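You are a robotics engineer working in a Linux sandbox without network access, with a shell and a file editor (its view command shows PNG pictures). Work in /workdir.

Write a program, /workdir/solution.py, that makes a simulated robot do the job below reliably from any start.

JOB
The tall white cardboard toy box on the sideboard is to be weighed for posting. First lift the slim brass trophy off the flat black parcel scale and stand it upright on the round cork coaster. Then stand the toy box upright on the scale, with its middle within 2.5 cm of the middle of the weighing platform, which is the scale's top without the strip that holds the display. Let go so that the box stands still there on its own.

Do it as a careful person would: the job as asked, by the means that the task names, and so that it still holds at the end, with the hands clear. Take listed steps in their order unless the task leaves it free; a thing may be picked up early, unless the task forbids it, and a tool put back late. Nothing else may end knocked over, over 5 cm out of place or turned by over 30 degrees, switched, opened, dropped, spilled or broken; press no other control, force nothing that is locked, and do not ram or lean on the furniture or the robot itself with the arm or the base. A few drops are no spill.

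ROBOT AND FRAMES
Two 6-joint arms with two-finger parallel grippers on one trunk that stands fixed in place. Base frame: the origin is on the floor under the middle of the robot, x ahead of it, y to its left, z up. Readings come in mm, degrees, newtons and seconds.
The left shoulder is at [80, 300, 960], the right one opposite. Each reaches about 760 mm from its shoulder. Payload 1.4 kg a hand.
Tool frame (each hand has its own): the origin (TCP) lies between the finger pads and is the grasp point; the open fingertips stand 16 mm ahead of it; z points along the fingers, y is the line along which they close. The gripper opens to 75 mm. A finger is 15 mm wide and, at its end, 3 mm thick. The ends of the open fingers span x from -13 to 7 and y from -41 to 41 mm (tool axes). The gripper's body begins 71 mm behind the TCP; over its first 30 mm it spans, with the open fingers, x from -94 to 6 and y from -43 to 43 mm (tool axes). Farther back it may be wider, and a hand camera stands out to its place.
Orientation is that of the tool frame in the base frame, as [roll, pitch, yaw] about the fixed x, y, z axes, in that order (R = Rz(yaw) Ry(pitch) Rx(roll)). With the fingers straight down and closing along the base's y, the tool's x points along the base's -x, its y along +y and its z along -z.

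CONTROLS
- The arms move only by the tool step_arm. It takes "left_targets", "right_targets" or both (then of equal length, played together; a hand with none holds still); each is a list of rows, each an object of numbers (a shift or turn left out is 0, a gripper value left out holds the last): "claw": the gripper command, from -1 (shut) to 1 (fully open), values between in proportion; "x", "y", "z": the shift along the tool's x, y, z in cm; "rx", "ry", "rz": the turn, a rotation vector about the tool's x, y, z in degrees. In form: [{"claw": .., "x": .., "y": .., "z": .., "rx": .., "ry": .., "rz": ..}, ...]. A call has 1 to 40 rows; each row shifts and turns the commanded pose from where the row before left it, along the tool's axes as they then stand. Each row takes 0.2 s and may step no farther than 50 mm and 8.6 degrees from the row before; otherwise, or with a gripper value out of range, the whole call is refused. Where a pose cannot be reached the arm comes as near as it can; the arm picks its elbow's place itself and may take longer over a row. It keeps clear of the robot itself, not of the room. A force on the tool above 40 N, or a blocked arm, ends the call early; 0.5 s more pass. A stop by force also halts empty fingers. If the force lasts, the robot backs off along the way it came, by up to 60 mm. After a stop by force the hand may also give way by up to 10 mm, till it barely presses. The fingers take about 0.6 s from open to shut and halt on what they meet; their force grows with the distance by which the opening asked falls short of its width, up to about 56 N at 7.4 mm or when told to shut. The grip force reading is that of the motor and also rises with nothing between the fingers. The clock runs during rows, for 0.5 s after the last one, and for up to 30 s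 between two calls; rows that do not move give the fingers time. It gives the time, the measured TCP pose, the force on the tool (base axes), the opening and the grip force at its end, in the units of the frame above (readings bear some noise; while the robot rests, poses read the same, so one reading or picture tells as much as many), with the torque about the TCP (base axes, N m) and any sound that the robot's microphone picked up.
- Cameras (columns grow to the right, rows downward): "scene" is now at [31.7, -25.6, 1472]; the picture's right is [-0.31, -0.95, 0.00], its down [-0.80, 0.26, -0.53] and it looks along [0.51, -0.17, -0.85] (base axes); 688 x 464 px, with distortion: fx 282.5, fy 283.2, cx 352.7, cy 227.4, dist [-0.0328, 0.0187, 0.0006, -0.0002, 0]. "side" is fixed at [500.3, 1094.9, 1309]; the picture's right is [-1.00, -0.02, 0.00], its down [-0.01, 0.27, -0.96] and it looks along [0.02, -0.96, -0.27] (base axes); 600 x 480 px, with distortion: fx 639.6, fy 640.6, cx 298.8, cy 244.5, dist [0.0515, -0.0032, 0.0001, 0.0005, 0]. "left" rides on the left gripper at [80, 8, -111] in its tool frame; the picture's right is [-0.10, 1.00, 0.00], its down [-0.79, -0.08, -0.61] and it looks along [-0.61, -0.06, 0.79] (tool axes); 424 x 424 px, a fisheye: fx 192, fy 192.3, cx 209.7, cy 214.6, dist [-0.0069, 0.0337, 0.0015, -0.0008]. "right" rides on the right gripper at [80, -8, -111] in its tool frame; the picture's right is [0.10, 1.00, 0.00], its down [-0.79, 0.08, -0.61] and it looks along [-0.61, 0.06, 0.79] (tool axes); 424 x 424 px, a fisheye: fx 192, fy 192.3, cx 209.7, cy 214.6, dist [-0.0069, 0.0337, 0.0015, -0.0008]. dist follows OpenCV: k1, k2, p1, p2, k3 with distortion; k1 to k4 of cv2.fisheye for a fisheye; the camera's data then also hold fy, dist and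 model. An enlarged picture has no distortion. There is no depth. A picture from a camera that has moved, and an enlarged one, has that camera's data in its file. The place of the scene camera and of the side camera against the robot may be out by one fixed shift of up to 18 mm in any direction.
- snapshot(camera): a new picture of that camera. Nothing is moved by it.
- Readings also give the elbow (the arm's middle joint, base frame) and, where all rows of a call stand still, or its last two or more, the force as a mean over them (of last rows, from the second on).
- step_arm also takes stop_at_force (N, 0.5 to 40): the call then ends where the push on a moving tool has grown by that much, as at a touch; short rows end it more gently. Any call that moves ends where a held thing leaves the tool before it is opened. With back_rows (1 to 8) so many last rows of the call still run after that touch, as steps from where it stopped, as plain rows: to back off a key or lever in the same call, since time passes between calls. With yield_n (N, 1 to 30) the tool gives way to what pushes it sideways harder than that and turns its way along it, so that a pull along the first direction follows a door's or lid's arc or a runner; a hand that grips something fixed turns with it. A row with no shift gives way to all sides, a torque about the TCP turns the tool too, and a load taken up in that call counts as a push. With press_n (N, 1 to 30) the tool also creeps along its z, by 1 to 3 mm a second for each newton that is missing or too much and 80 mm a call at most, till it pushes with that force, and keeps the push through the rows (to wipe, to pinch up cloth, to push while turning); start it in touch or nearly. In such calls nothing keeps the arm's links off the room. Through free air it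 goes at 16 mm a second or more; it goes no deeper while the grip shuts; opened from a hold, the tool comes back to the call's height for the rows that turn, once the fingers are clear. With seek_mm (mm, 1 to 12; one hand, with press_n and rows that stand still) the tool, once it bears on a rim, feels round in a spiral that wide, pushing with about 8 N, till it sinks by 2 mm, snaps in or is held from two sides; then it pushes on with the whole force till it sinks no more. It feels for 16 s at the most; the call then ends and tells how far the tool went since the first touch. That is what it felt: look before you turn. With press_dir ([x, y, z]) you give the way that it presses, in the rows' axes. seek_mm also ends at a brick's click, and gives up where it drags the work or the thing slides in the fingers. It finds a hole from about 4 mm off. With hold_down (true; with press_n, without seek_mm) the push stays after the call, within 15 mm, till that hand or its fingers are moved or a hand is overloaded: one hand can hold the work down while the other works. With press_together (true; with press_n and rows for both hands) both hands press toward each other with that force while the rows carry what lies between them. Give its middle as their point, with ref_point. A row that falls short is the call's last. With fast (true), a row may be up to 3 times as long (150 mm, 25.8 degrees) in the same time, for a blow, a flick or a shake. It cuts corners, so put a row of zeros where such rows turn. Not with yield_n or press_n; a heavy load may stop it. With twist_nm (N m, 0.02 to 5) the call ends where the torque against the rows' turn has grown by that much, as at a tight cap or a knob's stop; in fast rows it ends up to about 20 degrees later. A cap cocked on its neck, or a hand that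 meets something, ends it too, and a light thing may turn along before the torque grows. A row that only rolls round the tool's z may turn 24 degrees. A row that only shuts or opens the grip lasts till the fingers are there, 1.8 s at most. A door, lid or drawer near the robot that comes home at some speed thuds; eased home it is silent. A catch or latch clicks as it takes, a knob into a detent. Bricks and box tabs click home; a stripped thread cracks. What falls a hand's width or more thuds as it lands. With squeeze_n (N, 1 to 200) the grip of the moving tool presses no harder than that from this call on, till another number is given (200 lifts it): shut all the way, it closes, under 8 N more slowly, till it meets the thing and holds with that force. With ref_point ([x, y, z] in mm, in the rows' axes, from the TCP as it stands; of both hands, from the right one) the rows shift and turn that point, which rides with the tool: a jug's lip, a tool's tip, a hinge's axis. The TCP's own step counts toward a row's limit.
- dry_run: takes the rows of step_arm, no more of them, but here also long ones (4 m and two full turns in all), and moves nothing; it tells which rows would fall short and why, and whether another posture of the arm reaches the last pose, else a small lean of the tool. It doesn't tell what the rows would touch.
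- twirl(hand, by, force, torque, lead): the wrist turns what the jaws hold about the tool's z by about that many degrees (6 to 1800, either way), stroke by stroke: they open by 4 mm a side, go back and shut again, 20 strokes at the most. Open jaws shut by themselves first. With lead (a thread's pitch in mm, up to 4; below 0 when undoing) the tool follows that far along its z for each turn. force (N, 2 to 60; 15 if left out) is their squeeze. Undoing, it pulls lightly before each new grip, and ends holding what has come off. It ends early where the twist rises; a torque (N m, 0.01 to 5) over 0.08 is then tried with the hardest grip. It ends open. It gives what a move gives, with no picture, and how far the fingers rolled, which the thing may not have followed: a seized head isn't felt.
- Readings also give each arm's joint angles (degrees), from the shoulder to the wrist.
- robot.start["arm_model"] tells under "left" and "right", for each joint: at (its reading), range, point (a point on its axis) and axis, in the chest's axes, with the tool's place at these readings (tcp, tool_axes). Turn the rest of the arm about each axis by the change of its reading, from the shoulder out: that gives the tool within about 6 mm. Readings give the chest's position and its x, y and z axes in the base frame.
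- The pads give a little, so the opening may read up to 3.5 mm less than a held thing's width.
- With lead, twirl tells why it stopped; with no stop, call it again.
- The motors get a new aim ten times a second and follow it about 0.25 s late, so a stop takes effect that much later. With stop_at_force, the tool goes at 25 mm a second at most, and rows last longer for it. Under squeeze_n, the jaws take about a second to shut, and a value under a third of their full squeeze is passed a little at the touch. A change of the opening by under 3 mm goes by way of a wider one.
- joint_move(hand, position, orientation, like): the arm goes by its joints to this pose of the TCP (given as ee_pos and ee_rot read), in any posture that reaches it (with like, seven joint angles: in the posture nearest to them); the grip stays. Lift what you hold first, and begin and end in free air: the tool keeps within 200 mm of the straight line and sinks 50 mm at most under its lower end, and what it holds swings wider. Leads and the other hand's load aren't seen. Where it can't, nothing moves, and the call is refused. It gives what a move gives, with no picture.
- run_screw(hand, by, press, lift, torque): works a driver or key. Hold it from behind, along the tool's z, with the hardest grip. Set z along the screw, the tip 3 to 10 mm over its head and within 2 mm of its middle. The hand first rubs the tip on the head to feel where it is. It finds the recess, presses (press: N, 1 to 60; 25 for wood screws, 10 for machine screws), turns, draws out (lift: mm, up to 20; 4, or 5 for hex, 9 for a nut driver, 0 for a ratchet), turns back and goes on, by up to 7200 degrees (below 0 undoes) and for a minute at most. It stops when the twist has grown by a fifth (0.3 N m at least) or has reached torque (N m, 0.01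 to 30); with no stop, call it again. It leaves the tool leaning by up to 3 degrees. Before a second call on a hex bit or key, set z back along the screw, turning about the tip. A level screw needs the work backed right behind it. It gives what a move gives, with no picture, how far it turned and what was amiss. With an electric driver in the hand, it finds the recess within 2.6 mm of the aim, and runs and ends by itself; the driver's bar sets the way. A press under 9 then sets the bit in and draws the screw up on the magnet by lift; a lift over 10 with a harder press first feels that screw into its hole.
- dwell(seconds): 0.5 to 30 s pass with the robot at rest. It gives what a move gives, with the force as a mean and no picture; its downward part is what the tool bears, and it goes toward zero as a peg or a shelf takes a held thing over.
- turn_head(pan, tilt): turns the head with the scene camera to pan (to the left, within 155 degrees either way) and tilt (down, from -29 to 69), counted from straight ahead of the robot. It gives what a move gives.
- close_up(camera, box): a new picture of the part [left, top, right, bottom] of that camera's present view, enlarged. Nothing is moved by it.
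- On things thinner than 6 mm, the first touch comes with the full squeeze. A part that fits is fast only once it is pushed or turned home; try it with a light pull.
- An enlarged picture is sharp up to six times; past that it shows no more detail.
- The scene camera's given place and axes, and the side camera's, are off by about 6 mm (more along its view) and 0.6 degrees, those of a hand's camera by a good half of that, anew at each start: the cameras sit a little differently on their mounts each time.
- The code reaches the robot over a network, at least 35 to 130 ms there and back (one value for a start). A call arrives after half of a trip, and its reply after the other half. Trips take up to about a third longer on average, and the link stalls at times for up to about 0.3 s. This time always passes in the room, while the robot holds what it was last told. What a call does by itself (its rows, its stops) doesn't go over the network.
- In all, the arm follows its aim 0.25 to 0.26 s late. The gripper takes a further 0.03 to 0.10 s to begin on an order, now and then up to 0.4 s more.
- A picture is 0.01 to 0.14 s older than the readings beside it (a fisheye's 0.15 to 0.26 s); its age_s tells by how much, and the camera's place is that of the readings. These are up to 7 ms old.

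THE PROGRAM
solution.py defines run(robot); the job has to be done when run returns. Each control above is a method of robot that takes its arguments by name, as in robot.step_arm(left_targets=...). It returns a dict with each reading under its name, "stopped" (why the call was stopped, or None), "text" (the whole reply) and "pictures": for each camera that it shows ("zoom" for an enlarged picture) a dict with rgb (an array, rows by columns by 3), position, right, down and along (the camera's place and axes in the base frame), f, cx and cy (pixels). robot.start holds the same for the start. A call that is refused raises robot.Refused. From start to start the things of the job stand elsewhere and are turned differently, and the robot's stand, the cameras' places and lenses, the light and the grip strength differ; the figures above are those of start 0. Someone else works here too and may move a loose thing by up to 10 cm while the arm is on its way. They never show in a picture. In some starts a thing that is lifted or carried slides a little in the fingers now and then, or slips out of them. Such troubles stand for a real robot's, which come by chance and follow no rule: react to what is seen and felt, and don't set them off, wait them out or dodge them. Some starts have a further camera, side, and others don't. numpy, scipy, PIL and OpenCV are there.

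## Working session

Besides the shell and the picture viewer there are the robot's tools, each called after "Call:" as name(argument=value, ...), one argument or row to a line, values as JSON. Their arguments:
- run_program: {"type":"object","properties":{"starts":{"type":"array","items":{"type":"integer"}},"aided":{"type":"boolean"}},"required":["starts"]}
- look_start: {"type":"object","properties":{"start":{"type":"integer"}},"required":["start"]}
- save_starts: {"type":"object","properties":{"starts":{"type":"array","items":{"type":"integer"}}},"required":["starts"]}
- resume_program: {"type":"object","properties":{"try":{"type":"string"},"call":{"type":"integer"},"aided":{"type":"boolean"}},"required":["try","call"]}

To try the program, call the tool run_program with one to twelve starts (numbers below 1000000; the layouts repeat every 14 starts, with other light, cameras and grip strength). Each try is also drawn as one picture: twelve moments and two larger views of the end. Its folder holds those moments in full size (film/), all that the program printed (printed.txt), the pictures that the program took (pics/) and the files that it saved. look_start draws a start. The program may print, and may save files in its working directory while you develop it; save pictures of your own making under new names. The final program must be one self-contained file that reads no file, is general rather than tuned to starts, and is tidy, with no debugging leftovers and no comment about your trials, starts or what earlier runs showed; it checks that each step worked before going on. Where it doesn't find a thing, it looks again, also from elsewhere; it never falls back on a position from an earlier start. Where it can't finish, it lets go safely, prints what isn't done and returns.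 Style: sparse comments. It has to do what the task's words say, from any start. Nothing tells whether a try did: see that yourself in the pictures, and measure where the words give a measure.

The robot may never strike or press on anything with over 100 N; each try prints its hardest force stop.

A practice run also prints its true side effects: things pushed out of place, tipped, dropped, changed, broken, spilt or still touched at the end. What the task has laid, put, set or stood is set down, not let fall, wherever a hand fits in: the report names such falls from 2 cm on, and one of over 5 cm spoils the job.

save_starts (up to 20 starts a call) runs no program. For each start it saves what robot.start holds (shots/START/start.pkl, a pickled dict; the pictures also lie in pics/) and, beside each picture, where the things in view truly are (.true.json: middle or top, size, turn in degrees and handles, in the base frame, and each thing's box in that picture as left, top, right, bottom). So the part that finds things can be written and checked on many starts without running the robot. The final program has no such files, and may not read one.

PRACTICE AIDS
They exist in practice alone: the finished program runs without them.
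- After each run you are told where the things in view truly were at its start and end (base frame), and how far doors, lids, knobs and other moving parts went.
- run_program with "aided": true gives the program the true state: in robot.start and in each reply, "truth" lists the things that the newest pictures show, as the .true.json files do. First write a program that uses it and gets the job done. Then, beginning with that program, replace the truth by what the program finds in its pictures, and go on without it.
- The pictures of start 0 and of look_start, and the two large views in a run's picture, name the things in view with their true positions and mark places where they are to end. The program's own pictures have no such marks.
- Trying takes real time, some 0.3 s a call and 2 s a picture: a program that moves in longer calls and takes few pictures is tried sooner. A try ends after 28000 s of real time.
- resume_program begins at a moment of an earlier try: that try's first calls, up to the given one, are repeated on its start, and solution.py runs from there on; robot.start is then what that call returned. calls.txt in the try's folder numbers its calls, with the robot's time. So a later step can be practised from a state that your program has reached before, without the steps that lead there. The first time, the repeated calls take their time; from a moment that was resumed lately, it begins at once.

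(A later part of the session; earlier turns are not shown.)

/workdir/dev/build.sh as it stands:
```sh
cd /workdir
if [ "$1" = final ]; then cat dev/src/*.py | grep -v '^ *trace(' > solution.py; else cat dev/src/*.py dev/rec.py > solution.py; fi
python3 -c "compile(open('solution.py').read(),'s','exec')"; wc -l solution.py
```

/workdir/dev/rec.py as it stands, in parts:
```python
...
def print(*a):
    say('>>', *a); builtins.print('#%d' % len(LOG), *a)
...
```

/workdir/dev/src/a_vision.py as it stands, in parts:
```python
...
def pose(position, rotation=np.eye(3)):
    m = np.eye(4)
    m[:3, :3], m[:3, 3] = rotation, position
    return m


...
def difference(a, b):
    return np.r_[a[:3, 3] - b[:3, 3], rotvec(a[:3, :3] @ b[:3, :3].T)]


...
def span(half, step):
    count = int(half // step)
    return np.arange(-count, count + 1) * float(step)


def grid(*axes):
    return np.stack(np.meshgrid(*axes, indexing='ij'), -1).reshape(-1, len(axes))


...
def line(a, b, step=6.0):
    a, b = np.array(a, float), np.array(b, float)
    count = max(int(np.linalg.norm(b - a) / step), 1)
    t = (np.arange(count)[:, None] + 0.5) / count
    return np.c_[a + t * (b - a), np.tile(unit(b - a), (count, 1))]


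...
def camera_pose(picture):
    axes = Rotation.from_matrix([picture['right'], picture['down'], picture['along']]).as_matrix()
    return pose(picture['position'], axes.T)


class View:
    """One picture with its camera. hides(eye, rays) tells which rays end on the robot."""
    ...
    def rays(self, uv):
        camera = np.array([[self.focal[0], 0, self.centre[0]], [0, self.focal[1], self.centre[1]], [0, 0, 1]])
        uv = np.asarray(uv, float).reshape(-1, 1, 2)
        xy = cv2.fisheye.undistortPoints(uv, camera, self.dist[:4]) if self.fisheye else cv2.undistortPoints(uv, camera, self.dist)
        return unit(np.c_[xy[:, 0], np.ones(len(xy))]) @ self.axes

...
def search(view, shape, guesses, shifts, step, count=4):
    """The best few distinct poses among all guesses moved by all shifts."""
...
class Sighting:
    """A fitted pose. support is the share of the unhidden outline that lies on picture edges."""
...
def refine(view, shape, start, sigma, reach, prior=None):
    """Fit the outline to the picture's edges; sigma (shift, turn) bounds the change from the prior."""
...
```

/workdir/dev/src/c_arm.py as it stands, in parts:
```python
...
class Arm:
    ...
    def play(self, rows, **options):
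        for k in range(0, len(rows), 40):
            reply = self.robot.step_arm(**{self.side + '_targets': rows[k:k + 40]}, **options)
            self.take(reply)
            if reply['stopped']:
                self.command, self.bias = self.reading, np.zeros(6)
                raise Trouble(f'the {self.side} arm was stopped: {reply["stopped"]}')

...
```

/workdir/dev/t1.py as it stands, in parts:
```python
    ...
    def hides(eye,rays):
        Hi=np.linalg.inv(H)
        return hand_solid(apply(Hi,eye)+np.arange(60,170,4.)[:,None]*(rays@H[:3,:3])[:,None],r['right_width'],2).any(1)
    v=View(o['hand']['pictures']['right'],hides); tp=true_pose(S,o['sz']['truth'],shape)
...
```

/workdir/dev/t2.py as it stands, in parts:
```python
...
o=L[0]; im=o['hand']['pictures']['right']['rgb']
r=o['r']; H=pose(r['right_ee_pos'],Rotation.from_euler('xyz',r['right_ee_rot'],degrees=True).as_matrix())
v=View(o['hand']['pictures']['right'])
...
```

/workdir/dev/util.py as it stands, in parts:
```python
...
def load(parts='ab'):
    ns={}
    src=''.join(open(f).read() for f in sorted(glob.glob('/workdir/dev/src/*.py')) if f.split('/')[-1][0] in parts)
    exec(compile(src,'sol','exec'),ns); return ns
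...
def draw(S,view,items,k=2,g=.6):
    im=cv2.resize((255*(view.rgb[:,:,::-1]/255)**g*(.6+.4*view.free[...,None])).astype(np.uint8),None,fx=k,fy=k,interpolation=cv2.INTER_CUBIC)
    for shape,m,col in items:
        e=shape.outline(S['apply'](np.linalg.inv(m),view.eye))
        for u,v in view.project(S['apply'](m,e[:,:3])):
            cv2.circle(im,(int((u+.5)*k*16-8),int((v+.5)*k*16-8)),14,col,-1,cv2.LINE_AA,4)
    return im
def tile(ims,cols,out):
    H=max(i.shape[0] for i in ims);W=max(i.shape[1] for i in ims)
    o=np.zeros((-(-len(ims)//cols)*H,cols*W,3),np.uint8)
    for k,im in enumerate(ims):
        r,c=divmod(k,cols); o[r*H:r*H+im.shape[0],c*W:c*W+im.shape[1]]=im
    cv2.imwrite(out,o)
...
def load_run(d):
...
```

```bash
cd /workdir; ls runs/007_start1; sed -n '/plan right toy/,$p' runs/007_start1/log.txt | cut -c1-200 | head -75; for k in 1 2 3 4; do grep -h 'grip tcp' runs/007_start$k/log.txt | sed -n '1p;$p' | cut -c1-150; done
```

```text
calls.txt
film
film.png
log.pkl
log.txt
pics
printed.txt
solution.py
  plan right toy box az -0 radial 4 [ 543.2 -266.  1003.2] pitch 15
#79 t88.2 r n7 hand [ 408.5 -266.5  996.3] read-cmd [-4.6 -1.1 -3.5 -0.5  0.6  0.1] w 75.2 g 0 F [-1.4, -1.5, -0.7]
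  #80 sight toy box  [0.76 1.00 0.23 vs truth [ -9.  -16.3  -4.2] tilt 1.2/0 yaw -0.0/0.0]
#81 t89.6 r n2 hand [ 409.6 -264.2  996.2] read-cmd [-3.4  1.1 -3.6 -0.3  0.3  0. ] w 75.2 g 0 F [0.6, 1.0, -1.6]
#82 t90.6 r n2 hand [ 412.3 -265.4 1002.4] read-cmd [-3.6  1.1 -3.1 -0.3  0.1 -0.3] w 75.2 g 0 F [-2.3, 0.5, -1.9]
  #83 sight toy box  [0.76 1.00 0.24 vs truth [-3.5 -8.4 -2.1] tilt 0.2/0 yaw -0.1/0.0]
#84 t92.3 r n4 hand [ 457.8 -265.5 1001.1] read-cmd [-3.1  1.1 -4.4  0.3  0.4 -0.5] w 75.2 g 0 F [-3.8, -0.5, -0.1]
  #85 sight toy box  [0.80 1.00 0.15 vs truth [-3.8 -4.1 -2.6] tilt 0.3/0 yaw -0.2/0.0]
#86 t93.5 r n2 hand [ 458.4 -267.8 1002.9] read-cmd [-2.5 -1.2 -2.6  0.2  0.1 -0.2] w 75.2 g 0 F [-2.7, -0.3, -0.9]
#87 t94.6 r n2 hand [ 458.4 -266.  1003.9] read-cmd [-2.3 -1.1 -1.8  0.4  0.  -0.1] w 75.2 g 0 F [-3.6, -1.5, -1.5]
#88 t96.2 r n5 hand [ 498.6 -263.5 1004.5] read-cmd [-5.1  1.6 -1.2  0.5  0.2 -0.2] w 75.2 g 0 F [-3.1, -0.5, -0.8]
  #89 sight toy box  [0.79 0.81 -0.04 vs truth [-4.7 -5.1 -2.9] tilt 0.2/0 yaw -0.4/0.0]
#90 t98.0 r n5 hand [ 544.5 -265.5 1006. ] read-cmd [-3.2  1.6  1.2  0.5  0.  -0.1] w 75.2 g 0 F [-4.2, 0.7, -0.5]
#91 t99.1 r n2 hand [ 545.1 -265.6 1006.3] read-cmd [-1.6  1.9  3.7  0.6 -0.3  0. ] w 75.2 g 0 F [-4.2, 0.3, 0.4]
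#92 t100.1 r n2 hand [ 545.3 -265.7 1006.8] read-cmd [ 0.2  2.1  6.7  0.6 -0.8  0.1] w 75.2 g 0 F [-0.3, 0.1, 2.5]
#93 t101.1 r n2 hand [ 545.2 -265.4 1006.6] read-cmd [ 1.8  2.7  9.3  0.7 -1.4  0.1] w 75.2 g 0 F [-0.6, 0.7, 2.9]
  #94 sight toy box  [0.82 0.34 -0.16 vs truth [-5.3 -3.3 -1.7] tilt 0.3/0 yaw -0.6/-1.0]
#95 t102.4 r n2 hand [ 542.9 -267.  1003.1] read-cmd [ 1.1  1.5  8.5  0.6 -1.3  0.4] w 75.2 g 0 F [-2.8, -0.8, 0.7]
#96 t105.2 r n3 hand [ 542.4 -268.2 1000.2] read-cmd [ 0.6  0.3  5.6  0.4 -0.7  0.1] w 52.8 g 8 F [-1.4, 0.0, 1.0]
  #97 sight toy box  [0.84 0.33 -0.15 vs truth [-7.5 -4.  -1.7] tilt 0.5/0 yaw -0.4/-3.0]
  grip tcp [-27.7  -5.5 167.1] lat 5.3 up [ -0.2 -16. ] off [-13.1 -11.1 -18.4] [-1.7  1.1  3.1] bias [-1.4 -2.5 -8.6 -0.7  1.3 -0.1]
#98 t106.7 r n3 hand [ 540.3 -270.  1001.7] read-cmd [ 3.1  4.  -0.1  0.5 -1.1 -0.4] w 52.8 g 8 F [0.9, 1.3, -2.8] t[575, -260, 959] t1
#99 t107.7 r n2 hand [ 537.9 -273.1 1003.4] read-cmd [ 2.1  2.  -5.3  0.4  0.  -0.2] w 52.8 g 8 F [0.8, 0.8, -1.9] t[572, -262, 960] t2
#100 t108.7 r n2 hand [ 537.  -272.7 1003.9] read-cmd [  0.7   1.1 -10.4   0.3   1.1  -0.1] w 52.8 g 7 F [2.7, 0.9, -2.8] t[570, -262, 960] t2
#101 t109.8 r n2 hand [ 536.3 -271.3 1004.2] read-cmd [ -1.2   1.5 -15.3   0.1   2.2   0.1] w 52.8 g 8 F [-3.7, -0.5, -4.5] t[570, -263, 960] t2
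  #102 sight toy box  [0.90 0.33 -0.16 vs truth [-7.2 -3.1 -0.6] tilt 1.1/2 yaw 0.0/-2.0]
  grip tcp [-27.4  -5.3 167.3] lat 5.2 up [ -0.3 -16.3] off [-13.1 -11.1 -18.4] [-1.7  1.1  3.1] bias [ 0.8 -1.5 14.1 -0.1 -2.  -0. ]
#103 t111.6 r n5 hand [ 534.4 -273.3 1024.5] read-cmd [ -5.2  -0.5 -26.1  -0.4   4.1  -0.2] w 52.4 g 8 F [0.7, -1.2, -3.7] t[566, -265, 979] t4
#104 t112.8 r n3 hand [ 536.8 -272.7 1031.6] read-cmd [ -6.3  -1.5 -28.7  -0.7   4.9  -0.3] w 52.4 g 7 F [0.6, 0.1, -4.7] t[569, -264, 986] t3
#105 t113.9 r n2 hand [ 538.6 -271.4 1035.4] read-cmd [ -6.2  -1.3 -28.8  -0.7   4.7  -0.1] w 52.4 g 8 F [0.1, -0.1, -1.9] t[572, -263, 991] t2
  #106 sight toy box  [0.86 0.31 -0.18 vs truth [-7.1 -3.6  0. ] tilt 0.5/2 yaw 0.1/-2.0]
  grip tcp [-26.5  -5.  167.2] lat 4.9 up [ -0.  -16.1] off [-13.1 -11.1 -18.4] [-1.7  1.1  3.1] bias [ 5.9  1.2 27.7  0.6 -4.6  0.3]
  #107 watch toy box  [0.81 0.58 0.25 vs truth [-9.1 -3.1  2.2] tilt 1.5/2 yaw -2.1/-2.0]
  #108 confirm scale  [0.74 1.00 0.78 vs truth [-11.1  -4.3   5.7] tilt 0.9/0 yaw -0.2/-90.0]
#109 t116.9 r n6 hand [ 551.3 -216.  1056.8] read-cmd [-3.8 -3.1 -7.3 -0.1  1.7 -0.6] w 51.6 g 13 F [-2.1, -1.3, 0.2] t[573, -210, 958] t1
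#110 t118.1 r n3 hand [ 553.5 -213.9 1055.5] read-cmd [ 0.1 -2.5  7.8  0.2 -1.  -0.9] w 51.6 g 13 F [-2.9, -1.9, 1.6] t[575, -208, 958] t1
#111 t119.4 r n3 hand [ 553.5 -214.5 1054.9] read-cmd [ 3.5 -3.  22.5  0.7 -3.5 -1. ] w 51.6 g 12 F [-3.9, -0.3, 2.5] t[575, -208, 958] t1
#112 t120.6 r n3 hand [ 553.9 -213.9 1054.2] read-cmd [ 7.4 -2.7 36.6  1.1 -6.1 -1.1] w 51.6 g 13 F [-4.6, -1.2, 3.6] t[575, -208, 958] t1
  #113 sight toy box  [0.40 0.37 0.05 vs truth [ 4.4  7.3 53.6] tilt 3.0/1 yaw 6.8/10.0]
#114 t122.1 r n3 hand [ 552.5 -213.3 1037.5] read-cmd [ 6.  -2.1 19.9  0.4 -3.1 -0.8] w 61.1 g 0 F [-0.4, 0.2, 2.2] t[576, -210, 957] t0
#115 t123.5 r n3 hand [ 552.6 -212.7 1037.9] read-cmd [ 6.1 -1.5 20.3  0.4 -3.3 -0.7] w 74.4 g 0 F [0.5, -0.3, 0.2] t[576, -213, 958] t1
#116 t126.2 r n10 hand [ 421.8 -226.1 1005.9] read-cmd [ 4.5  1.2  1.   0.1 -0.8 -0.1] w 74.4 g 0 F [3.4, -0.3, 0.0]
#117 t128.6 r n9 hand [ 334.2 -337.1  967.1] read-cmd [-1.5 -0.4  0.1  0.5  0.2  0. ] w 74.4 g 0 F [-0.9, 2.5, 1.1]
>> the toy box is not where the right hand expects it
  #118 confirm coaster  [0.73 1.00 0.34 vs truth [-6.4 -3.7 -0.7] tilt 0.2/0 yaw -160.7/-16.0]
  #119 confirm scale  [0.75 1.00 0.78 vs truth [-11.2  -4.4   5.9] tilt 0.9/0 yaw -0.2/-90.0]
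  #120 confirm trophy  [0.60 1.00 0.80 vs truth [-6.4 -2.6 -0.1] tilt 0.4/0 yaw -160.5/-62.0]
  #121 confirm toy box  [0.30 1.00 -0.01 vs truth [ -2.3 -57.8  -1.4] tilt 0.2/0 yaw -0.8/-2.0]
  #122 candidates toy box  [0.80 1.00 0.25 vs truth [-8.3 -3.6  2.2] tilt 0.0/0 yaw -2.3/-2.0] [0.80 1.00 0.25 [ 570. -219.]] [0.80 1.00 0.25 [ 570. -219.]] [0.76 1.00 0.25 [ 571. -220.]]
  #123 confirm toy box  [0.81 1.00 0.25 vs truth [-9.6 -3.4  3.7] tilt 0.5/0 yaw -2.3/-2.0]
>> off by 3.138346411798646 138.0786158727682
  dry every row is in reach
  plan right toy box az -2 radial 9 [ 552.5 -221.3 1003.2] pitch 15
#125 t136.2 r n8 hand [ 414.8 -214.8  965.1] read-cmd [-1.3 -1.6 -5.1 -0.5  0.6  0.3] w 74.4 g 0 F [-1.6, -2.3, -0.9]
  #126 sight toy box  [0.84 1.00 0.25 vs truth [-10.1 -10.1  -1.5] tilt 2.3/0 yaw -3.0/-2.0]
#127 t137.7 r n2 hand [ 416.  -213.9  964.6] read-cmd [-0.2 -0.7 -5.6 -0.4  0.5 -0. ] w 74.4 g 0 F [0.5, -1.0, -2.8]
#128 t138.9 r n3 hand [ 420.4 -214.5  992.7] read-cmd [-1.1  0.4 -8.4 -0.   1.2  0.2] w 74.4 g 0 F [0.0, -0.1, -2.2]
  #129 sight toy box  [0.84 1.00 0.25 vs truth [-1.6 -8.2 -0.8] tilt 0.2/0 yaw -2.3/-2.0]
#130 t140.6 r n4 hand [ 465.7 -217.7 1007. ] read-cmd [-2.5  0.3 -2.5  0.   0.6 -0.4] w 74.4 g 0 F [-3.5, -1.1, -1.1]
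#131 t141.6 r n2 hand [ 468.7 -217.9 1005.3] read-cmd [-1.   0.2 -1.2  0.2  0.2 -0.5] w 74.4 g 0 F [-2.0, 0.5, 0.6]
  #132 sight toy box  [0.83 1.00 0.25 vs truth [-2.8 -5.2 -3.7] tilt 0.3/0 yaw -2.6/-2.0]
#133 t143.1 r n2 hand [ 469.2 -218.2 1008.9] read-cmd [-0.5 -0.1  2.4  0.4  0.  -0.4] w 74.4 g 0 F [-0.8, -0.3, 1.7]
#134 t144.1 r n2 hand [ 469.4 -217.6 1007.2] read-cmd [ 1.   0.2  5.3  0.7 -0.6 -0.2] w 74.4 g 0 F [1.5, -0.6, 1.6]
#135 t145.1 r n2 hand [ 468.5 -217.4 1005.5] read-cmd [ 1.5  0.6  6.8  0.9 -1.   0. ] w 74.4 g 0 F [0.2, -0.5, 1.1]
#136 t146.2 r n2 hand [ 467.9 -217.9 1002.3] read-cmd [ 1.7  0.5  5.4  0.6 -0.9 -0.2] w 74.4 g 0 F [-1.8, -2.2, 0.5]
#137 t147.8 r n5 hand [ 505.8 -219.1  994.7] read-cmd [-3.4  1.  -2.2  0.   0.3 -0.5] w 74.4 g 0 F [-4.1, -0.7, 0.0]
  #138 sight toy box  [0.88 0.82 0.25 vs truth [-4.  -4.6 -2.6] tilt 0.3/0 yaw -2.7/-2.0]
#139 t149.7 r n5 hand [ 552.8 -222.  1006.2] read-cmd [-2.2  0.2  2.5  0.3 -0.1 -0. ] w 74.4 g 0 F [-4.2, -0.6, 0.9]
#140 t150.7 r n2 hand [ 553.2 -221.7 1006.8] read-cmd [-1.6 -0.   5.4  0.3 -0.6  0.1] w 74.4 g 0 F [-1.9, -1.1, 0.9]
#141 t151.8 r n2 hand [ 553.9 -220.7 1006.9] read-cmd [-0.3  0.6  8.4  0.5 -1.3  0.3] w 74.4 g 0 F [-3.1, -0.9, 0.0]
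#142 t152.8 r n2 hand [ 554.4 -221.2 1004.2] read-cmd [ 1.3  0.6  8.6  0.6 -1.5  0.5] w 74.4 g 0 F [-3.1, -1.4, 0.3]
  #143 sight toy box  [0.87 0.40 0.10 vs truth [-3.6 -2.4 -1.7] tilt 0.5/0 yaw -3.0/-4.0]
#144 t154.1 r n2 hand [ 553.4 -222.4 1002.6] read-cmd [ 0.3 -0.6  7.   0.4 -1.   0. ] w 74.4 g 0 F [-3.8, -1.6, -0.6]
#145 t156.7 r n3 hand [ 553.7 -222.4 1002.2] read-cmd [ 0.6 -0.6  6.6  0.2 -0.9 -0.3] w 52.5 g 10 F [-1.6, -0.7, 2.2]
  #146 sight toy box  [0.88 0.33 0.07 vs truth [-8.9 -3.9 -1.8] tilt 0.3/0 yaw -2.8/-5.0]
  grip tcp [ -3.9   0.9 158. ] lat 2.4 up [  0.  -19.8] off [-11.7 -12.2 -18.2] [-1.3  1.6  3.3] bias [-0.2  0.3 -3.4 -0.4  0.2  0.3]
  grip tcp [-27.1  -2.7 169.2] lat 2.9 up [  0.2 -15.9] off [-15.4 -11.9 -19.4] [-2.1  1.4  2.8] bias [ 3.6  3.  11.   1.  -2.6  0.4]
  grip tcp [ -5.    3.3 157.8] lat 5.3 up [  0.8 -19.9] off [  4.5 -21.   10.6] [-0.4 -2.7  1.1] bias [ 1.6 -0.9 -1.5 -0.2  0.3 -0.1]
  grip tcp [-23.6  -6.8 168.1] lat 7.0 up [  0.5 -15.3] off [ -0.7 -23.9  12.7] [ 0.7 -3.5  1.2] bias [ 5.4  3.9 14.8  1.  -2.9 -0. ]
  grip tcp [ -4.4  -2.  155.1] lat 0.3 up [  0.2 -20.2] off [ 23.6  -7.2 -16.1] [ 0.4 -1.1 -1.2] bias [ 2.6  0.4 -4.  -0.   0.5 -0.2]
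  grip tcp [-23.8  -1.3 166.5] lat 1.3 up [ -0.4 -16.3] off [ 18.3  -4.1 -13.4] [-1.2 -2.1 -1.8] bias [ 7.   2.1 12.8  0.9 -3.   0.2]
  grip tcp [ -4.5  -3.9 157. ] lat -1.1 up [  0.2 -20.1] off [-10.1  -4.3  -4.2] [ 1.1 -0.6 -2.9] bias [ 2.1  1.5 -2.   0.2  0.5 -0.1]
  grip tcp [-26.5  -2.5 169.6] lat 2.6 up [ -0.  -15.2] off [-12.5  -6.2  -2.4] [ 1.5 -0.2 -2.8] bias [ 5.3  2.1 13.5  0.6 -3.2  0.3]
```

```bash
cd /workdir; cat > dev/f1.py <<'E'
import sys; sys.path.insert(0,'/workdir/dev')
from util import *
ims=[]
for d,idx in (('runs/006_start0',(16,)),('runs/007_start2',(16,)),('runs/007_start1',(16,)),('runs/007_start3',(16,))):
    st,LOG=load_run(d)
    k=[i for i,l in enumerate(LOG) if l[0]=='snapshot' and l[1]['camera']=='right'][0]
    p=LOG[k][2]['pictures']['right']
    im=(255*(p['rgb'][:,:,::-1]/255)**.6).astype(np.uint8)[170:350,90:330]
    ims.append(cv2.resize(im,None,fx=3,fy=3,interpolation=cv2.INTER_CUBIC))
tile(ims,2,'/tmp/f1.png')
E
python3 dev/f1.py
```

```text
(no output)
```

View /tmp/f1.png

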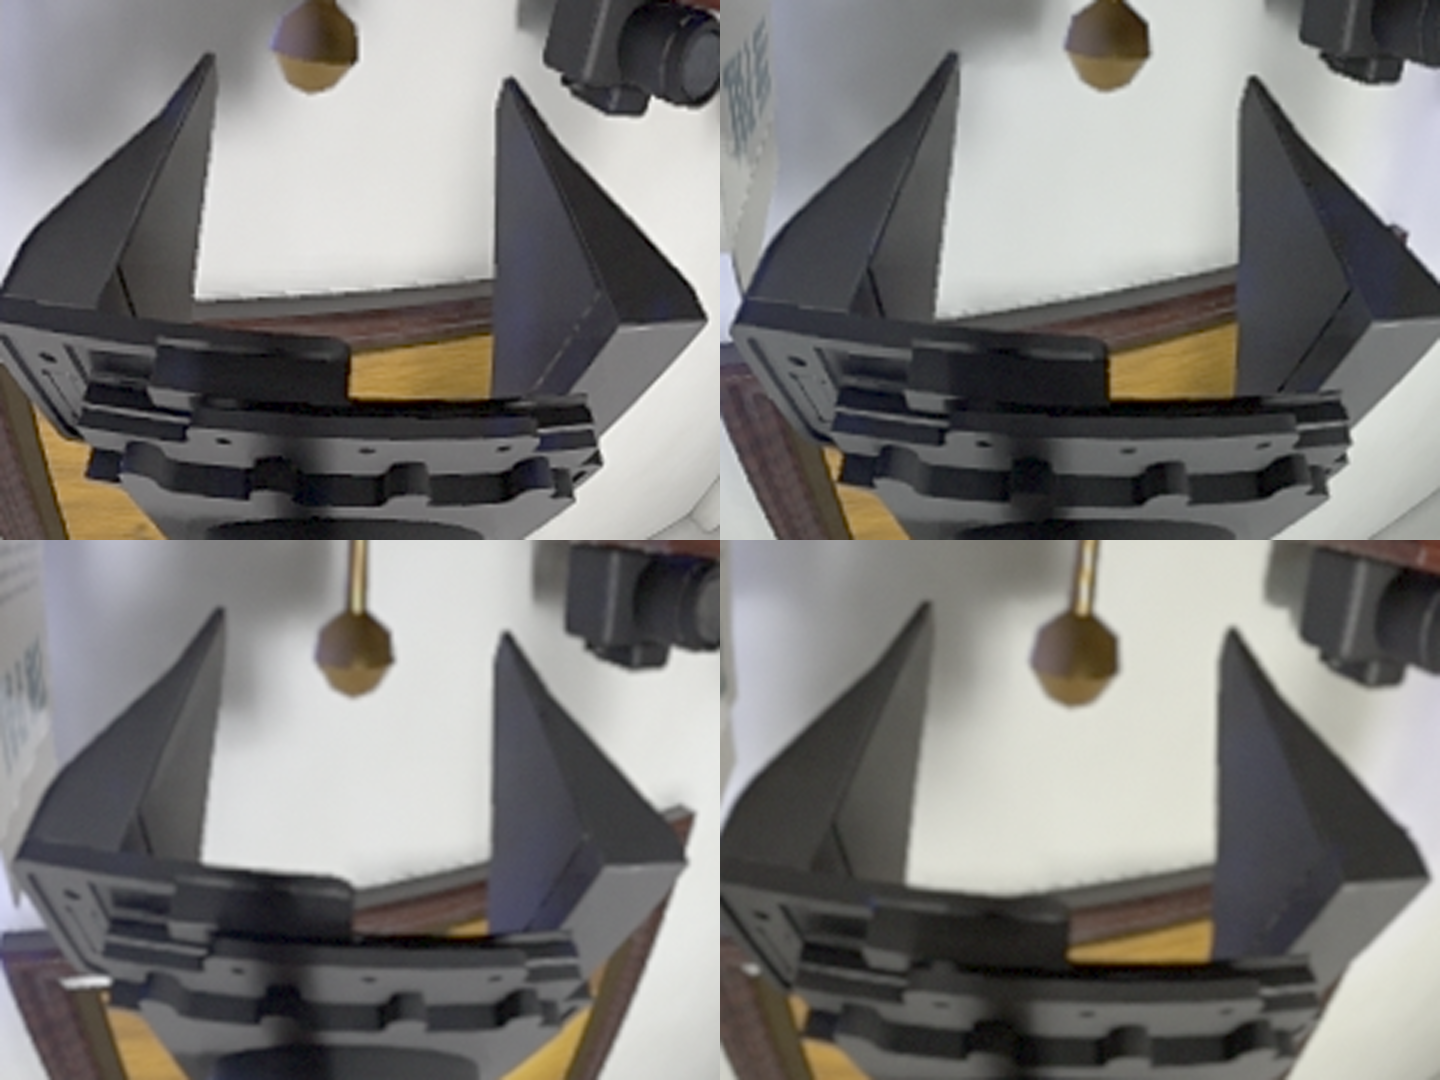

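```bash
cd /workdir; cat > dev/f2.py <<'E'
import sys; sys.path.insert(0,'/workdir/dev')
from util import *
S=load('abc'); globals().update(S)
for d in ('runs/006_start0','runs/007_start3','runs/007_start4','runs/007_start1'):
    st,LOG=load_run(d)
    k=[i for i,l in enumerate(LOG) if l[0]=='snapshot' and l[1]['camera']=='right'][0]
    p=LOG[k][2]['pictures']['right']
    R=Rotation.from_euler('xyz',st['right_ee_rot'],degrees=True).as_matrix()
    mount=np.linalg.inv(pose(st['right_ee_pos'],R))@camera_pose(st['pictures']['right'])
    v=View(p,None,mount)
    g=v.log.mean(2)
    print(d, mount[:3,3], LOG[k-1][2]['right_width'])
    for row in range(196,262,8):
        gr=np.gradient(g[row])
        out=[]
        for lo,hi,sg,plane in ((85,162,-1,('x',7)),(145,172,1,('y',-37.5)),(245,268,-1,('y',37.5)),(258,335,1,('x',7))):
            s=gr[lo:hi]*sg; j=s.argmax(); a,b,c=(gr*sg)[lo+j-1:lo+j+2]
            u=lo+j+.5*(c-a)/(2*b-a-c)
            ray=v.rays([[u,row]])[0]; ax='xyz'.index(plane[0])
            out.append(v.eye+ray*(plane[1]-v.eye[ax])/ray[ax])
        print(row,*out)
E
python3 dev/f2.py
```

```text
runs/006_start0 [  80.2   -7.6 -110.8] 75.0
196 [  7.  -41.4  -0.1] [  5.5 -37.5   2.8] [ 5.9 37.5 13.5] [  7.  118.7  28.3]
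204 [  7.  -43.1 -10.1] [ -7.4 -37.5  11.2] [-1.9 37.5 13.8] [ 7.  78.   7.7]
212 [  7.  -45.7 -19.2] [-12.4 -37.5   7.3] [-7.1 37.5 10. ] [ 7.  43.1 -7.8]
220 [  7.  -49.1 -27.6] [-16.5 -37.5   2.3] [-11.1  37.5   4.7] [  7.   45.4 -16.3]
228 [  7.  -52.3 -35.2] [-20.2 -37.5  -2.9] [-15.2  37.5  -0.2] [  7.   48.6 -24.1]
236 [  7.  -55.1 -42.2] [-23.6 -37.5  -8.3] [-19.   37.5  -5.3] [  7.   51.5 -31.3]
244 [  7.  -57.6 -48.8] [-26.6 -37.5 -13.9] [-22.9  37.5 -10.3] [  7.   54.6 -38.1]
252 [  7.  -58.8 -54.8] [-30.2 -37.5 -18.8] [-26.6  37.5 -15.3] [  7.   57.3 -44.5]
260 [  7.  -58.8 -60.1] [-32.8 -37.5 -24.5] [-29.5  37.5 -21. ] [  7.   60.1 -50.7]
runs/007_start3 [  80.2   -7.7 -110.7] 75.2
196 [  7.  -40.7   0.8] [  5.9 -37.5   2.9] [ 7.7 37.5 11.6] [ 7.  76.1 20.1]
204 [  7.  -42.5  -9.3] [  7.7 -37.5  -9.7] [ 1.4 37.5  9.8] [ 7.  39.6  2.1]
212 [  7.  -44.2 -18.3] [ -9.4 -37.5   4.2] [-5.4 37.5  8.5] [ 7.  41.1 -7.5]
220 [  7.  -47.5 -26.7] [-12.8 -37.5  -1.3] [-9.8 37.5  3.8] [  7.   42.9 -16. ]
228 [  7.  -50.6 -34.4] [-16.8 -37.5  -6. ] [-14.   37.5  -0.9] [  7.   45.9 -23.8]
236 [  7.  -53.3 -41.4] [-19.5 -37.5 -11.8] [-18.1  37.5  -5.7] [  7.  49. -31.]
244 [  7. -56. -48.] [-22.6 -37.5 -17. ] [-21.8  37.5 -10.8] [  7.   51.9 -37.8]
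252 [  7.  -58.  -54.1] [-25.4 -37.5 -22.4] [-24.8  37.5 -16.3] [  7.   54.3 -44.2]
260 [  7.  -58.8 -59.7] [-28.5 -37.5 -27.3] [-28.   37.5 -21.6] [  7.   56.8 -50.3]
runs/007_start4 [  80.6   -7.9 -110.7] 74.9
196 [  7.  -42.5   1.2] [  0.4 -37.5  12.2] [ 1.7 37.5 21.8] [ 7.  37.1 13.4]
204 [  7.  -44.2  -9. ] [ -5.3 -37.5   9.7] [-6.4 37.5 21.8] [ 7.  38.9  2.7]
212 [  7.  -47.4 -18.3] [ -9.3 -37.5   4.5] [-12.1  37.5  17.9] [ 7.  40.8 -6.8]
220 [  7.  -50.8 -26.7] [-12.8 -37.5  -0.9] [-16.7  37.5  12.8] [  7.   43.3 -15.4]
228 [  7.  -54.  -34.4] [-16.1 -37.5  -6.3] [-21.4  37.5   8. ] [  7.   46.6 -23.1]
236 [  7.  -56.9 -41.6] [-19.2 -37.5 -11.8] [-24.6  37.5   1.6] [  7.   49.6 -30.4]
244 [  7.  -59.  -48.2] [-22.3 -37.5 -17. ] [-28.5  37.5  -3.9] [  7.   52.5 -37.2]
252 [  7.  -59.7 -54.1] [-25.4 -37.5 -22. ] [-31.8  37.5  -9.7] [  7.   55.3 -43.7]
260 [  7.  -59.6 -59.5] [-28.8 -37.5 -26.8] [-35.3  37.5 -15.3] [  7.   57.8 -49.8]
runs/007_start1 [  80.8   -7.4 -111.2] 74.9
196 [  7.  -36.1   1.3] [ -8.  -37.5  24.6] [18.6 37.5 -5.5] [ 7.  69.2 18.8]
204 [  7.  -38.   -8.9] [-17.2 -37.5  25.9] [ 0.6 37.5 10.9] [ 7.  38.   1.8]
212 [  7.  -39.8 -17.9] [-22.7 -37.5  21.5] [-7.  37.5 10.6] [ 7.  39.9 -7.6]
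220 [  7.  -43.1 -26.3] [-27.2 -37.5  15.9] [-11.2  37.5   5.5] [  7.   41.5 -16.2]
228 [  7.  -46.3 -34. ] [-30.7 -37.5   9.2] [-15.2  37.5   0.3] [  7.   44.5 -23.9]
236 [  7.  -49.3 -41. ] [-34.  -37.5   2.8] [-19.1  37.5  -4.8] [  7.   47.5 -31.1]
244 [  7.  -52.1 -47.6] [-37.4 -37.5  -3.4] [-23.   37.5  -9.8] [  7.   50.2 -37.9]
252 [  7.  -53.7 -53.6] [-40.7 -37.5  -9.5] [-26.7  37.5 -14.9] [  7.   53.  -44.2]
260 [  7.  -54.  -59.1] [-44.1 -37.5 -15.3] [-29.6  37.5 -20.5] [  7.   55.6 -50.3]
```

```bash
cd /workdir; cat > dev/f3.py <<'E'
import sys; sys.path.insert(0,'/workdir/dev')
from util import *
S=load('abc'); exec('''
class Fingers(Shape):
    """The silhouette of the open fingers as the hand camera sees it, in the tool frame."""
    name, cue, plain = 'fingers', 'light', 0.0
    middle = np.array([0.0, 0.0, -15.0])
    inner = outer = middle[None]

    def edges(self, eye):
        strokes = [((7, 39.5, 4), (7, 43.2, -15)), ((7, 43.6, -17), (7, 55.8, -48)), ((-9, 37.5, 7), (-31, 37.5, -22))]
        return np.vstack([line(np.multiply(a, (1, s, 1)), np.multiply(b, (1, s, 1)), 1.5) for a, b in strokes for s in (1, -1)])
FINGERS=Fingers()
''',S); globals().update(S)
def fit(p,mount):
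    v=View(p,None,mount)
    starts=search(v,FINGERS,[np.eye(4)],grid(span(12,2),span(12,2),span(12,2)),2,count=3)
    return v,max((refine(v,FINGERS,m,[6,6,6,.3,.3,.3],2.5,np.eye(4)) for m in starts),key=Sighting.merit)
def mount_of(st,side):
    R=Rotation.from_euler('xyz',st[side+'_ee_rot'],degrees=True).as_matrix()
    return np.linalg.inv(pose(st[side+'_ee_pos'],R))@camera_pose(st['pictures'][side])
ims=[]
for d in ('runs/006_start0','runs/007_start1','runs/007_start2','runs/007_start3','runs/007_start4'):
    st,LOG=load_run(d); mount=mount_of(st,'right')
    ks=[i for i,l in enumerate(LOG) if l[0]=='snapshot' and l[1]['camera']=='right' and [x for x in LOG[:i] if x[0]=='step_arm'][-1][2]['right_width']>73]
    print(d)
    for k in [None]+ks[:2]+ks[5:7]:
        t=time.time(); v,f=fit(st['pictures']['right'] if k is None else LOG[k][2]['pictures']['right'],mount)
        print('  ',k,'%.2f'%f.support,difference(f.pose,np.eye(4)),'%.2fs'%(time.time()-t))
    ims.append(draw(S,v,[(FINGERS,f.pose,(0,255,0))],3)[500:1000,270:1000])
tile(ims[:4],2,'/tmp/f3.png')
D=[]
for n in range(40):
    st=pickle.load(open(f'shots/{n}/start.pkl','rb'))
    for side in ('left','right'):
        v,f=fit(st['pictures'][side],mount_of(st,side)); D.append(np.r_[f.pose[:3,3],f.support])
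D=np.array(D); print(np.sort(D[:,3])*100); g=D[D[:,3]>.5]; print(len(g),g.mean(0),g.std(0), np.abs(g).max(0))
E
python3 dev/f3.py
```

```text
runs/006_start0
   None 0.67 [ 1.   0.5  3.9  0.1  0.  -0. ] 0.08s
   15 0.98 [ 0.8  0.2  2.7  0.1 -0.  -0. ] 0.06s
   17 0.98 [ 0.8  0.2  2.9  0.  -0.  -0. ] 0.06s
   78 0.97 [ 0.7  0.2  2.6  0.1 -0.  -0. ] 0.06s
   80 0.97 [ 0.7  0.2  2.6  0.1 -0.  -0. ] 0.06s
runs/007_start1
   None 0.57 [-4.1  2.1  6.1  0.1 -0.  -0. ] 0.05s
   15 0.96 [-4.6  1.8  5.2 -0.  -0.   0. ] 0.05s
   17 0.96 [-4.6  1.8  5.1 -0.  -0.   0. ] 0.05s
   79 0.96 [-4.8  1.9  4.5 -0.  -0.1  0. ] 0.05s
   82 0.96 [-4.8  1.9  4.6 -0.  -0.1  0. ] 0.05s
runs/007_start2
   None 0.57 [ 2.5  5.5  4.4  0.1 -0.  -0. ] 0.07s
   15 0.94 [ 2.5  5.2  2.4  0.  -0.  -0. ] 0.04s
   17 0.98 [ 2.5  5.2  2.5  0.  -0.  -0. ] 0.04s
   75 0.98 [ 2.4  5.3  2.1  0.1 -0.  -0. ] 0.06s
   77 0.98 [ 2.5  5.3  2.1  0.1 -0.  -0. ] 0.04s
runs/007_start3
   None 0.59 [ 0.4 -0.4  2.7  0.   0.  -0. ] 0.05s
   15 0.97 [ 0.6 -0.2 -1.5  0.  -0.  -0. ] 0.05s
   17 0.95 [ 0.6 -0.3 -1.6  0.  -0.  -0. ] 0.03s
   78 0.91 [ 0.4 -0.3 -2.   0.  -0.  -0. ] 0.04s
   81 0.95 [ 0.5 -0.3 -2.1  0.  -0.  -0. ] 0.05s
runs/007_start4
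   None 0.60 [-0.7 -1.3  9.4  0.1 -0.  -0. ] 0.05s
   15 0.98 [-0.4 -1.4  6.5  0.  -0.  -0. ] 0.05s
   17 0.97 [-0.5 -1.4  6.5  0.  -0.  -0. ] 0.05s
   75 0.97 [-0.7 -1.4  6.3  0.1 -0.  -0. ] 0.04s
   77 0.97 [-0.7 -1.4  6.2  0.1 -0.  -0. ] 0.05s
[50.3 52.5 55.3 55.5 55.8 55.8 56.3 56.9 57.1 57.1 57.7 58.1 58.5 59.1 59.2 59.5 59.5 59.6 59.6 59.9 60.1 60.2 60.5 60.7 60.9 61.  61.1 61.1 61.2 61.6 62.  62.2 62.4 62.6 62.7 63.  63.3 64.5 64.6
 65.3 65.3 65.8 66.  66.2 66.9 67.  67.  67.1 67.4 67.4 67.5 67.9 67.9 68.  68.1 68.1 68.2 68.7 68.9 69.5 69.7 70.  70.1 70.3 70.6 70.7 71.9 71.9 72.  73.3 73.9 74.  74.4 74.4 74.4 74.8 76.5 77.
 77.3 78.8]
80 [1.7 0.1 4.2 0.6] [2.8 1.9 2.6 0.1] [ 7.6  5.5 10.1  0.8]
```

```bash
cd /workdir; sed -n '93,98p' runs/006_start0/calls.txt | cut -c1-200; cat > solution.py <<'E'
def run(robot):
    for n in (12,16,20,24,28,32,36,40,45):
        r=robot.step_arm(right_targets=[{'claw':-1},{'x':0},{'x':0},{'x':0},{'x':0}],squeeze_n=n)
        t=[t for t in r['truth'] if t['name']=='toy robot box']
        print(n,r['right_width'],r['right_grip_force'],[l for l in r['text'].split('\n') if not l.startswith(('left_','right_','clock','head','chest'))],{k:v for k,v in t[0].items() if k not in('box','size','centre','name')} if t else None)
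E
```

```text
93 92.7 s step_arm
94 92.8 s snapshot
95 93.9 s step_arm
96 96.7 s step_arm
97 96.7 s snapshot
98 98.0 s step_arm
```

Call:
resume_program(
  try="runs/006_start0",
  call=95,
  aided=true,
)

```text
start 0: the program ran to its end; ended at 110 s after 9 calls; force stops 0; side effects: toy box is still touched; picture: runs/008_start0/film.png
truly, at the start (base frame, mm): brass trophy middle [648.0, -80.0, 949.0], turned -90.0 degrees; coaster top [539.0, 117.0, 840.0], turned 113.0 degrees; toy robot box middle [620.0, -260.0, 958.0], turned 0.0 degrees; parcel scale pan top [648.0, -80.0, 852.0], turned -90.0 degrees; wooden souvenir block middle [550.0, 389.0, 897.0], turned -90.0 degrees; parcel scale tare button middle [544.0, -135.0, 854.0], slid to -0.0 (shut 0.0, open 2.0); coaster middle [539.0, 117.0, 837.0], turned 113.0 degrees; sideboard drawer middle [591.0, 158.0, 736.0], slid to 0.0 (shut 0.0, open 195.0); keepsake chest drawer middle [687.0, 238.0, 857.0], slid to 0.0 (shut 0.0, open 90.0); keepsake chest lid middle [705.0, 238.0, 954.0], turned to -0.0 degrees (shut 0.0, open 92.0); keepsake chest middle [707.0, 238.0, 890.0], turned -90.0 degrees; parcel scale middle [630.0, -80.0, 843.0], turned -90.0 degrees; camera middle [685.0, 194.0, 1011.0], turned -90.0 degrees; forest picture block middle [595.0, 597.0, 874.0], turned -90.0 degrees; right light bar button middle [722.0, -493.0, 956.0], slid to -0.0 (shut 0.0, open 3.0); model ship middle [652.0, 680.0, 1036.0], turned -90.0 degrees
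truly, at the end (base frame, mm): brass trophy middle [539.0, 118.0, 937.0], turned -64.0 degrees; coaster top [539.0, 117.0, 840.0], turned 113.0 degrees; toy robot box middle [621.0, -260.0, 958.0], turned 0.0 degrees; parcel scale pan top [648.0, -80.0, 852.0], turned -90.0 degrees; parcel scale tare button middle [544.0, -135.0, 854.0], slid to -0.0 (shut 0.0, open 2.0); parcel scale middle [630.0, -80.0, 843.0], turned -90.0 degrees; wooden souvenir block middle [550.0, 389.0, 897.0], turned -90.0 degrees; right light bar button middle [722.0, -493.0, 956.0], slid to -0.0 (shut 0.0, open 3.0); coaster middle [539.0, 117.0, 837.0], turned 113.0 degrees; keepsake chest lid middle [705.0, 238.0, 954.0], turned to -0.0 degrees (shut 0.0, open 92.0); forest picture block middle [595.0, 597.0, 874.0], turned -90.0 degrees; camera middle [685.0, 194.0, 1011.0], turned -90.0 degrees; keepsake chest drawer middle [687.0, 238.0, 857.0], slid to 0.0 (shut 0.0, open 90.0); keepsake chest middle [707.0, 238.0, 890.0], turned -90.0 degrees; sideboard drawer middle [591.0, 158.0, 736.0], slid to 0.0 (shut 0.0, open 195.0); model ship middle [652.0, 680.0, 1036.0], turned -90.0 degrees
truly, parts that move: parcel scale tare button slides from 0 (shut) to 2 (open) mm: -0 at the start, -0 to -0 on the way, -0 at the end; sideboard drawer slides from 0 (shut) to 195 (open) mm: 0 at the start, 0 to 0 on the way, 0 at the end; keepsake chest drawer slides from 0 (shut) to 90 (open) mm: 0 at the start, 0 to 0 on the way, 0 at the end; keepsake chest lid turns from 0 (shut) to 92 (open) degrees: -0 at the start, -0 to -0 on the way, -0 at the end; right light bar button slides from 0 (shut) to 3 (open) mm: -0 at the start, -0 to -0 on the way, -0 at the end
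12 51.7 14.6 ["right joints allow a turn about the tool's z of: [110.0, -120.0]"] {'yaw': 0.0, 'tilt': 0, 'foot_top_z': [834.0, 1081.0]}
16 51.7 14.7 ["right joints allow a turn about the tool's z of: [110.0, -120.0]"] {'yaw': 0.0, 'tilt': 0, 'foot_top_z': [834.0, 1081.0]}
20 51.6 16.5 ["right joints allow a turn about the tool's z of: [110.0, -120.0]"] {'yaw': 0.0, 'tilt': 0, 'foot_top_z': [834.0, 1081.0]}
24 51.6 21.8 ["right joints allow a turn about the tool's z of: [110.0, -120.0]"] {'yaw': 0.0, 'tilt': 0, 'foot_top_z': [834.0, 1081.0]}
28 51.4 26.7 ["right joints allow a turn about the tool's z of: [110.0, -120.0]"] {'yaw': 0.0, 'tilt': 0, 'foot_top_z': [834.0, 1081.0]}
32 51.3 32.4 ["right joints allow a turn about the tool's z of: [110.0, -120.0]"] {'yaw': 0.0, 'tilt': 0, 'foot_top_z': [834.0, 1081.0]}
36 51.3 33.0 ["right joints allow a turn about the tool's z of: [110.0, -120.0]"] {'yaw': 0.0, 'tilt': 0, 'foot_top_z': [834.0, 1081.0]}
40 51.3 32.8 ["right joints allow a turn about the tool's z of: [110.0, -120.0]"] {'yaw': 0.0, 'tilt': 0, 'foot_top_z': [834.0, 1081.0]}
45 50.0 40.1 ["right joints allow a turn about the tool's z of: [110.0, -120.0]"] {'yaw': 0.0, 'tilt': 0, 'foot_top_z': [834.0, 1081.0]}
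```

```bash
cd /workdir; ls runs; sh dev/build.sh; git status 2>/dev/null | head -1; mkdir -p dev/old; cp -r dev/src dev/old/src_v1; python3 - <<'E'
import sys; sys.path.insert(0,'/workdir/dev')
from util import *
st,LOG=load_run('runs/007_start1')
for k in (108,109): print({a:b for a,b in LOG[k][2].items() if a not in('truth','pictures','text') and not a.startswith('left')})
ims=[(255*(LOG[k][2]['pictures'][c]['rgb'][:,:,::-1]/255)**.6).astype(np.uint8) for k,c in ((105,'right'),(112,'right'),(106,'zoom'))]
print([i.shape for i in ims])
tile([cv2.resize(i,(int(i.shape[1]*500/i.shape[0]),500)) for i in ims],3,'/tmp/a.png')
E
```

```text
002_start0
003_start0
005_start0
006_start0
007_start1
007_start2
007_start3
007_start4
008_start0
946 solution.py
{'stopped': None, 'clock': 116.9, 'right_ee_pos': [565.8, -206.7, 1072.6], 'right_ee_rot': [-164.2, 78.5, -156.1], 'right_force': [-2.1, -1.3, 0.2], 'right_torque': [0.0, 0.08, 0.01], 'right_width': 51.6, 'right_grip_force': 13.2, 'right_joint angles': [12.0, 4.9, 0.0, 112.9, -16.7, 94.2, -2.4], 'right_elbow': [104.1, -290.6, 1227.1], "right joints allow a turn about the tool's z of": [120.0, -110.0], 'chest position': [-0.1, 0.2, 960.1], 'chest axes': [[1.0, 0.0, 0.0], [0.0, 1.0, 0.0], [0.0, 0.0, 1.0]], 'head pan, tilt': [-8.0, 47.0]}
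{'stopped': None, 'clock': 118.1, 'right_ee_pos': [568.0, -204.6, 1071.3], 'right_ee_rot': [-163.2, 78.8, -155.1], 'right_force': [-2.9, -1.9, 1.6], 'right_torque': [0.02, 0.14, 0.04], 'right_width': 51.6, 'right_grip_force': 13.1, 'right_joint angles': [12.2, 5.5, 0.0, 112.9, -17.7, 94.3, -2.4], 'right_elbow': [100.1, -291.8, 1222.0], "right joints allow a turn about the tool's z of": [120.0, -110.0], 'chest position': [-0.1, 0.2, 960.1], 'chest axes': [[1.0, 0.0, 0.0], [0.0, 1.0, 0.0], [0.0, 0.0, 1.0]], 'head pan, tilt': [-8.0, 47.0]}
[(424, 424, 3), (424, 424, 3), (459, 688, 3)]
```

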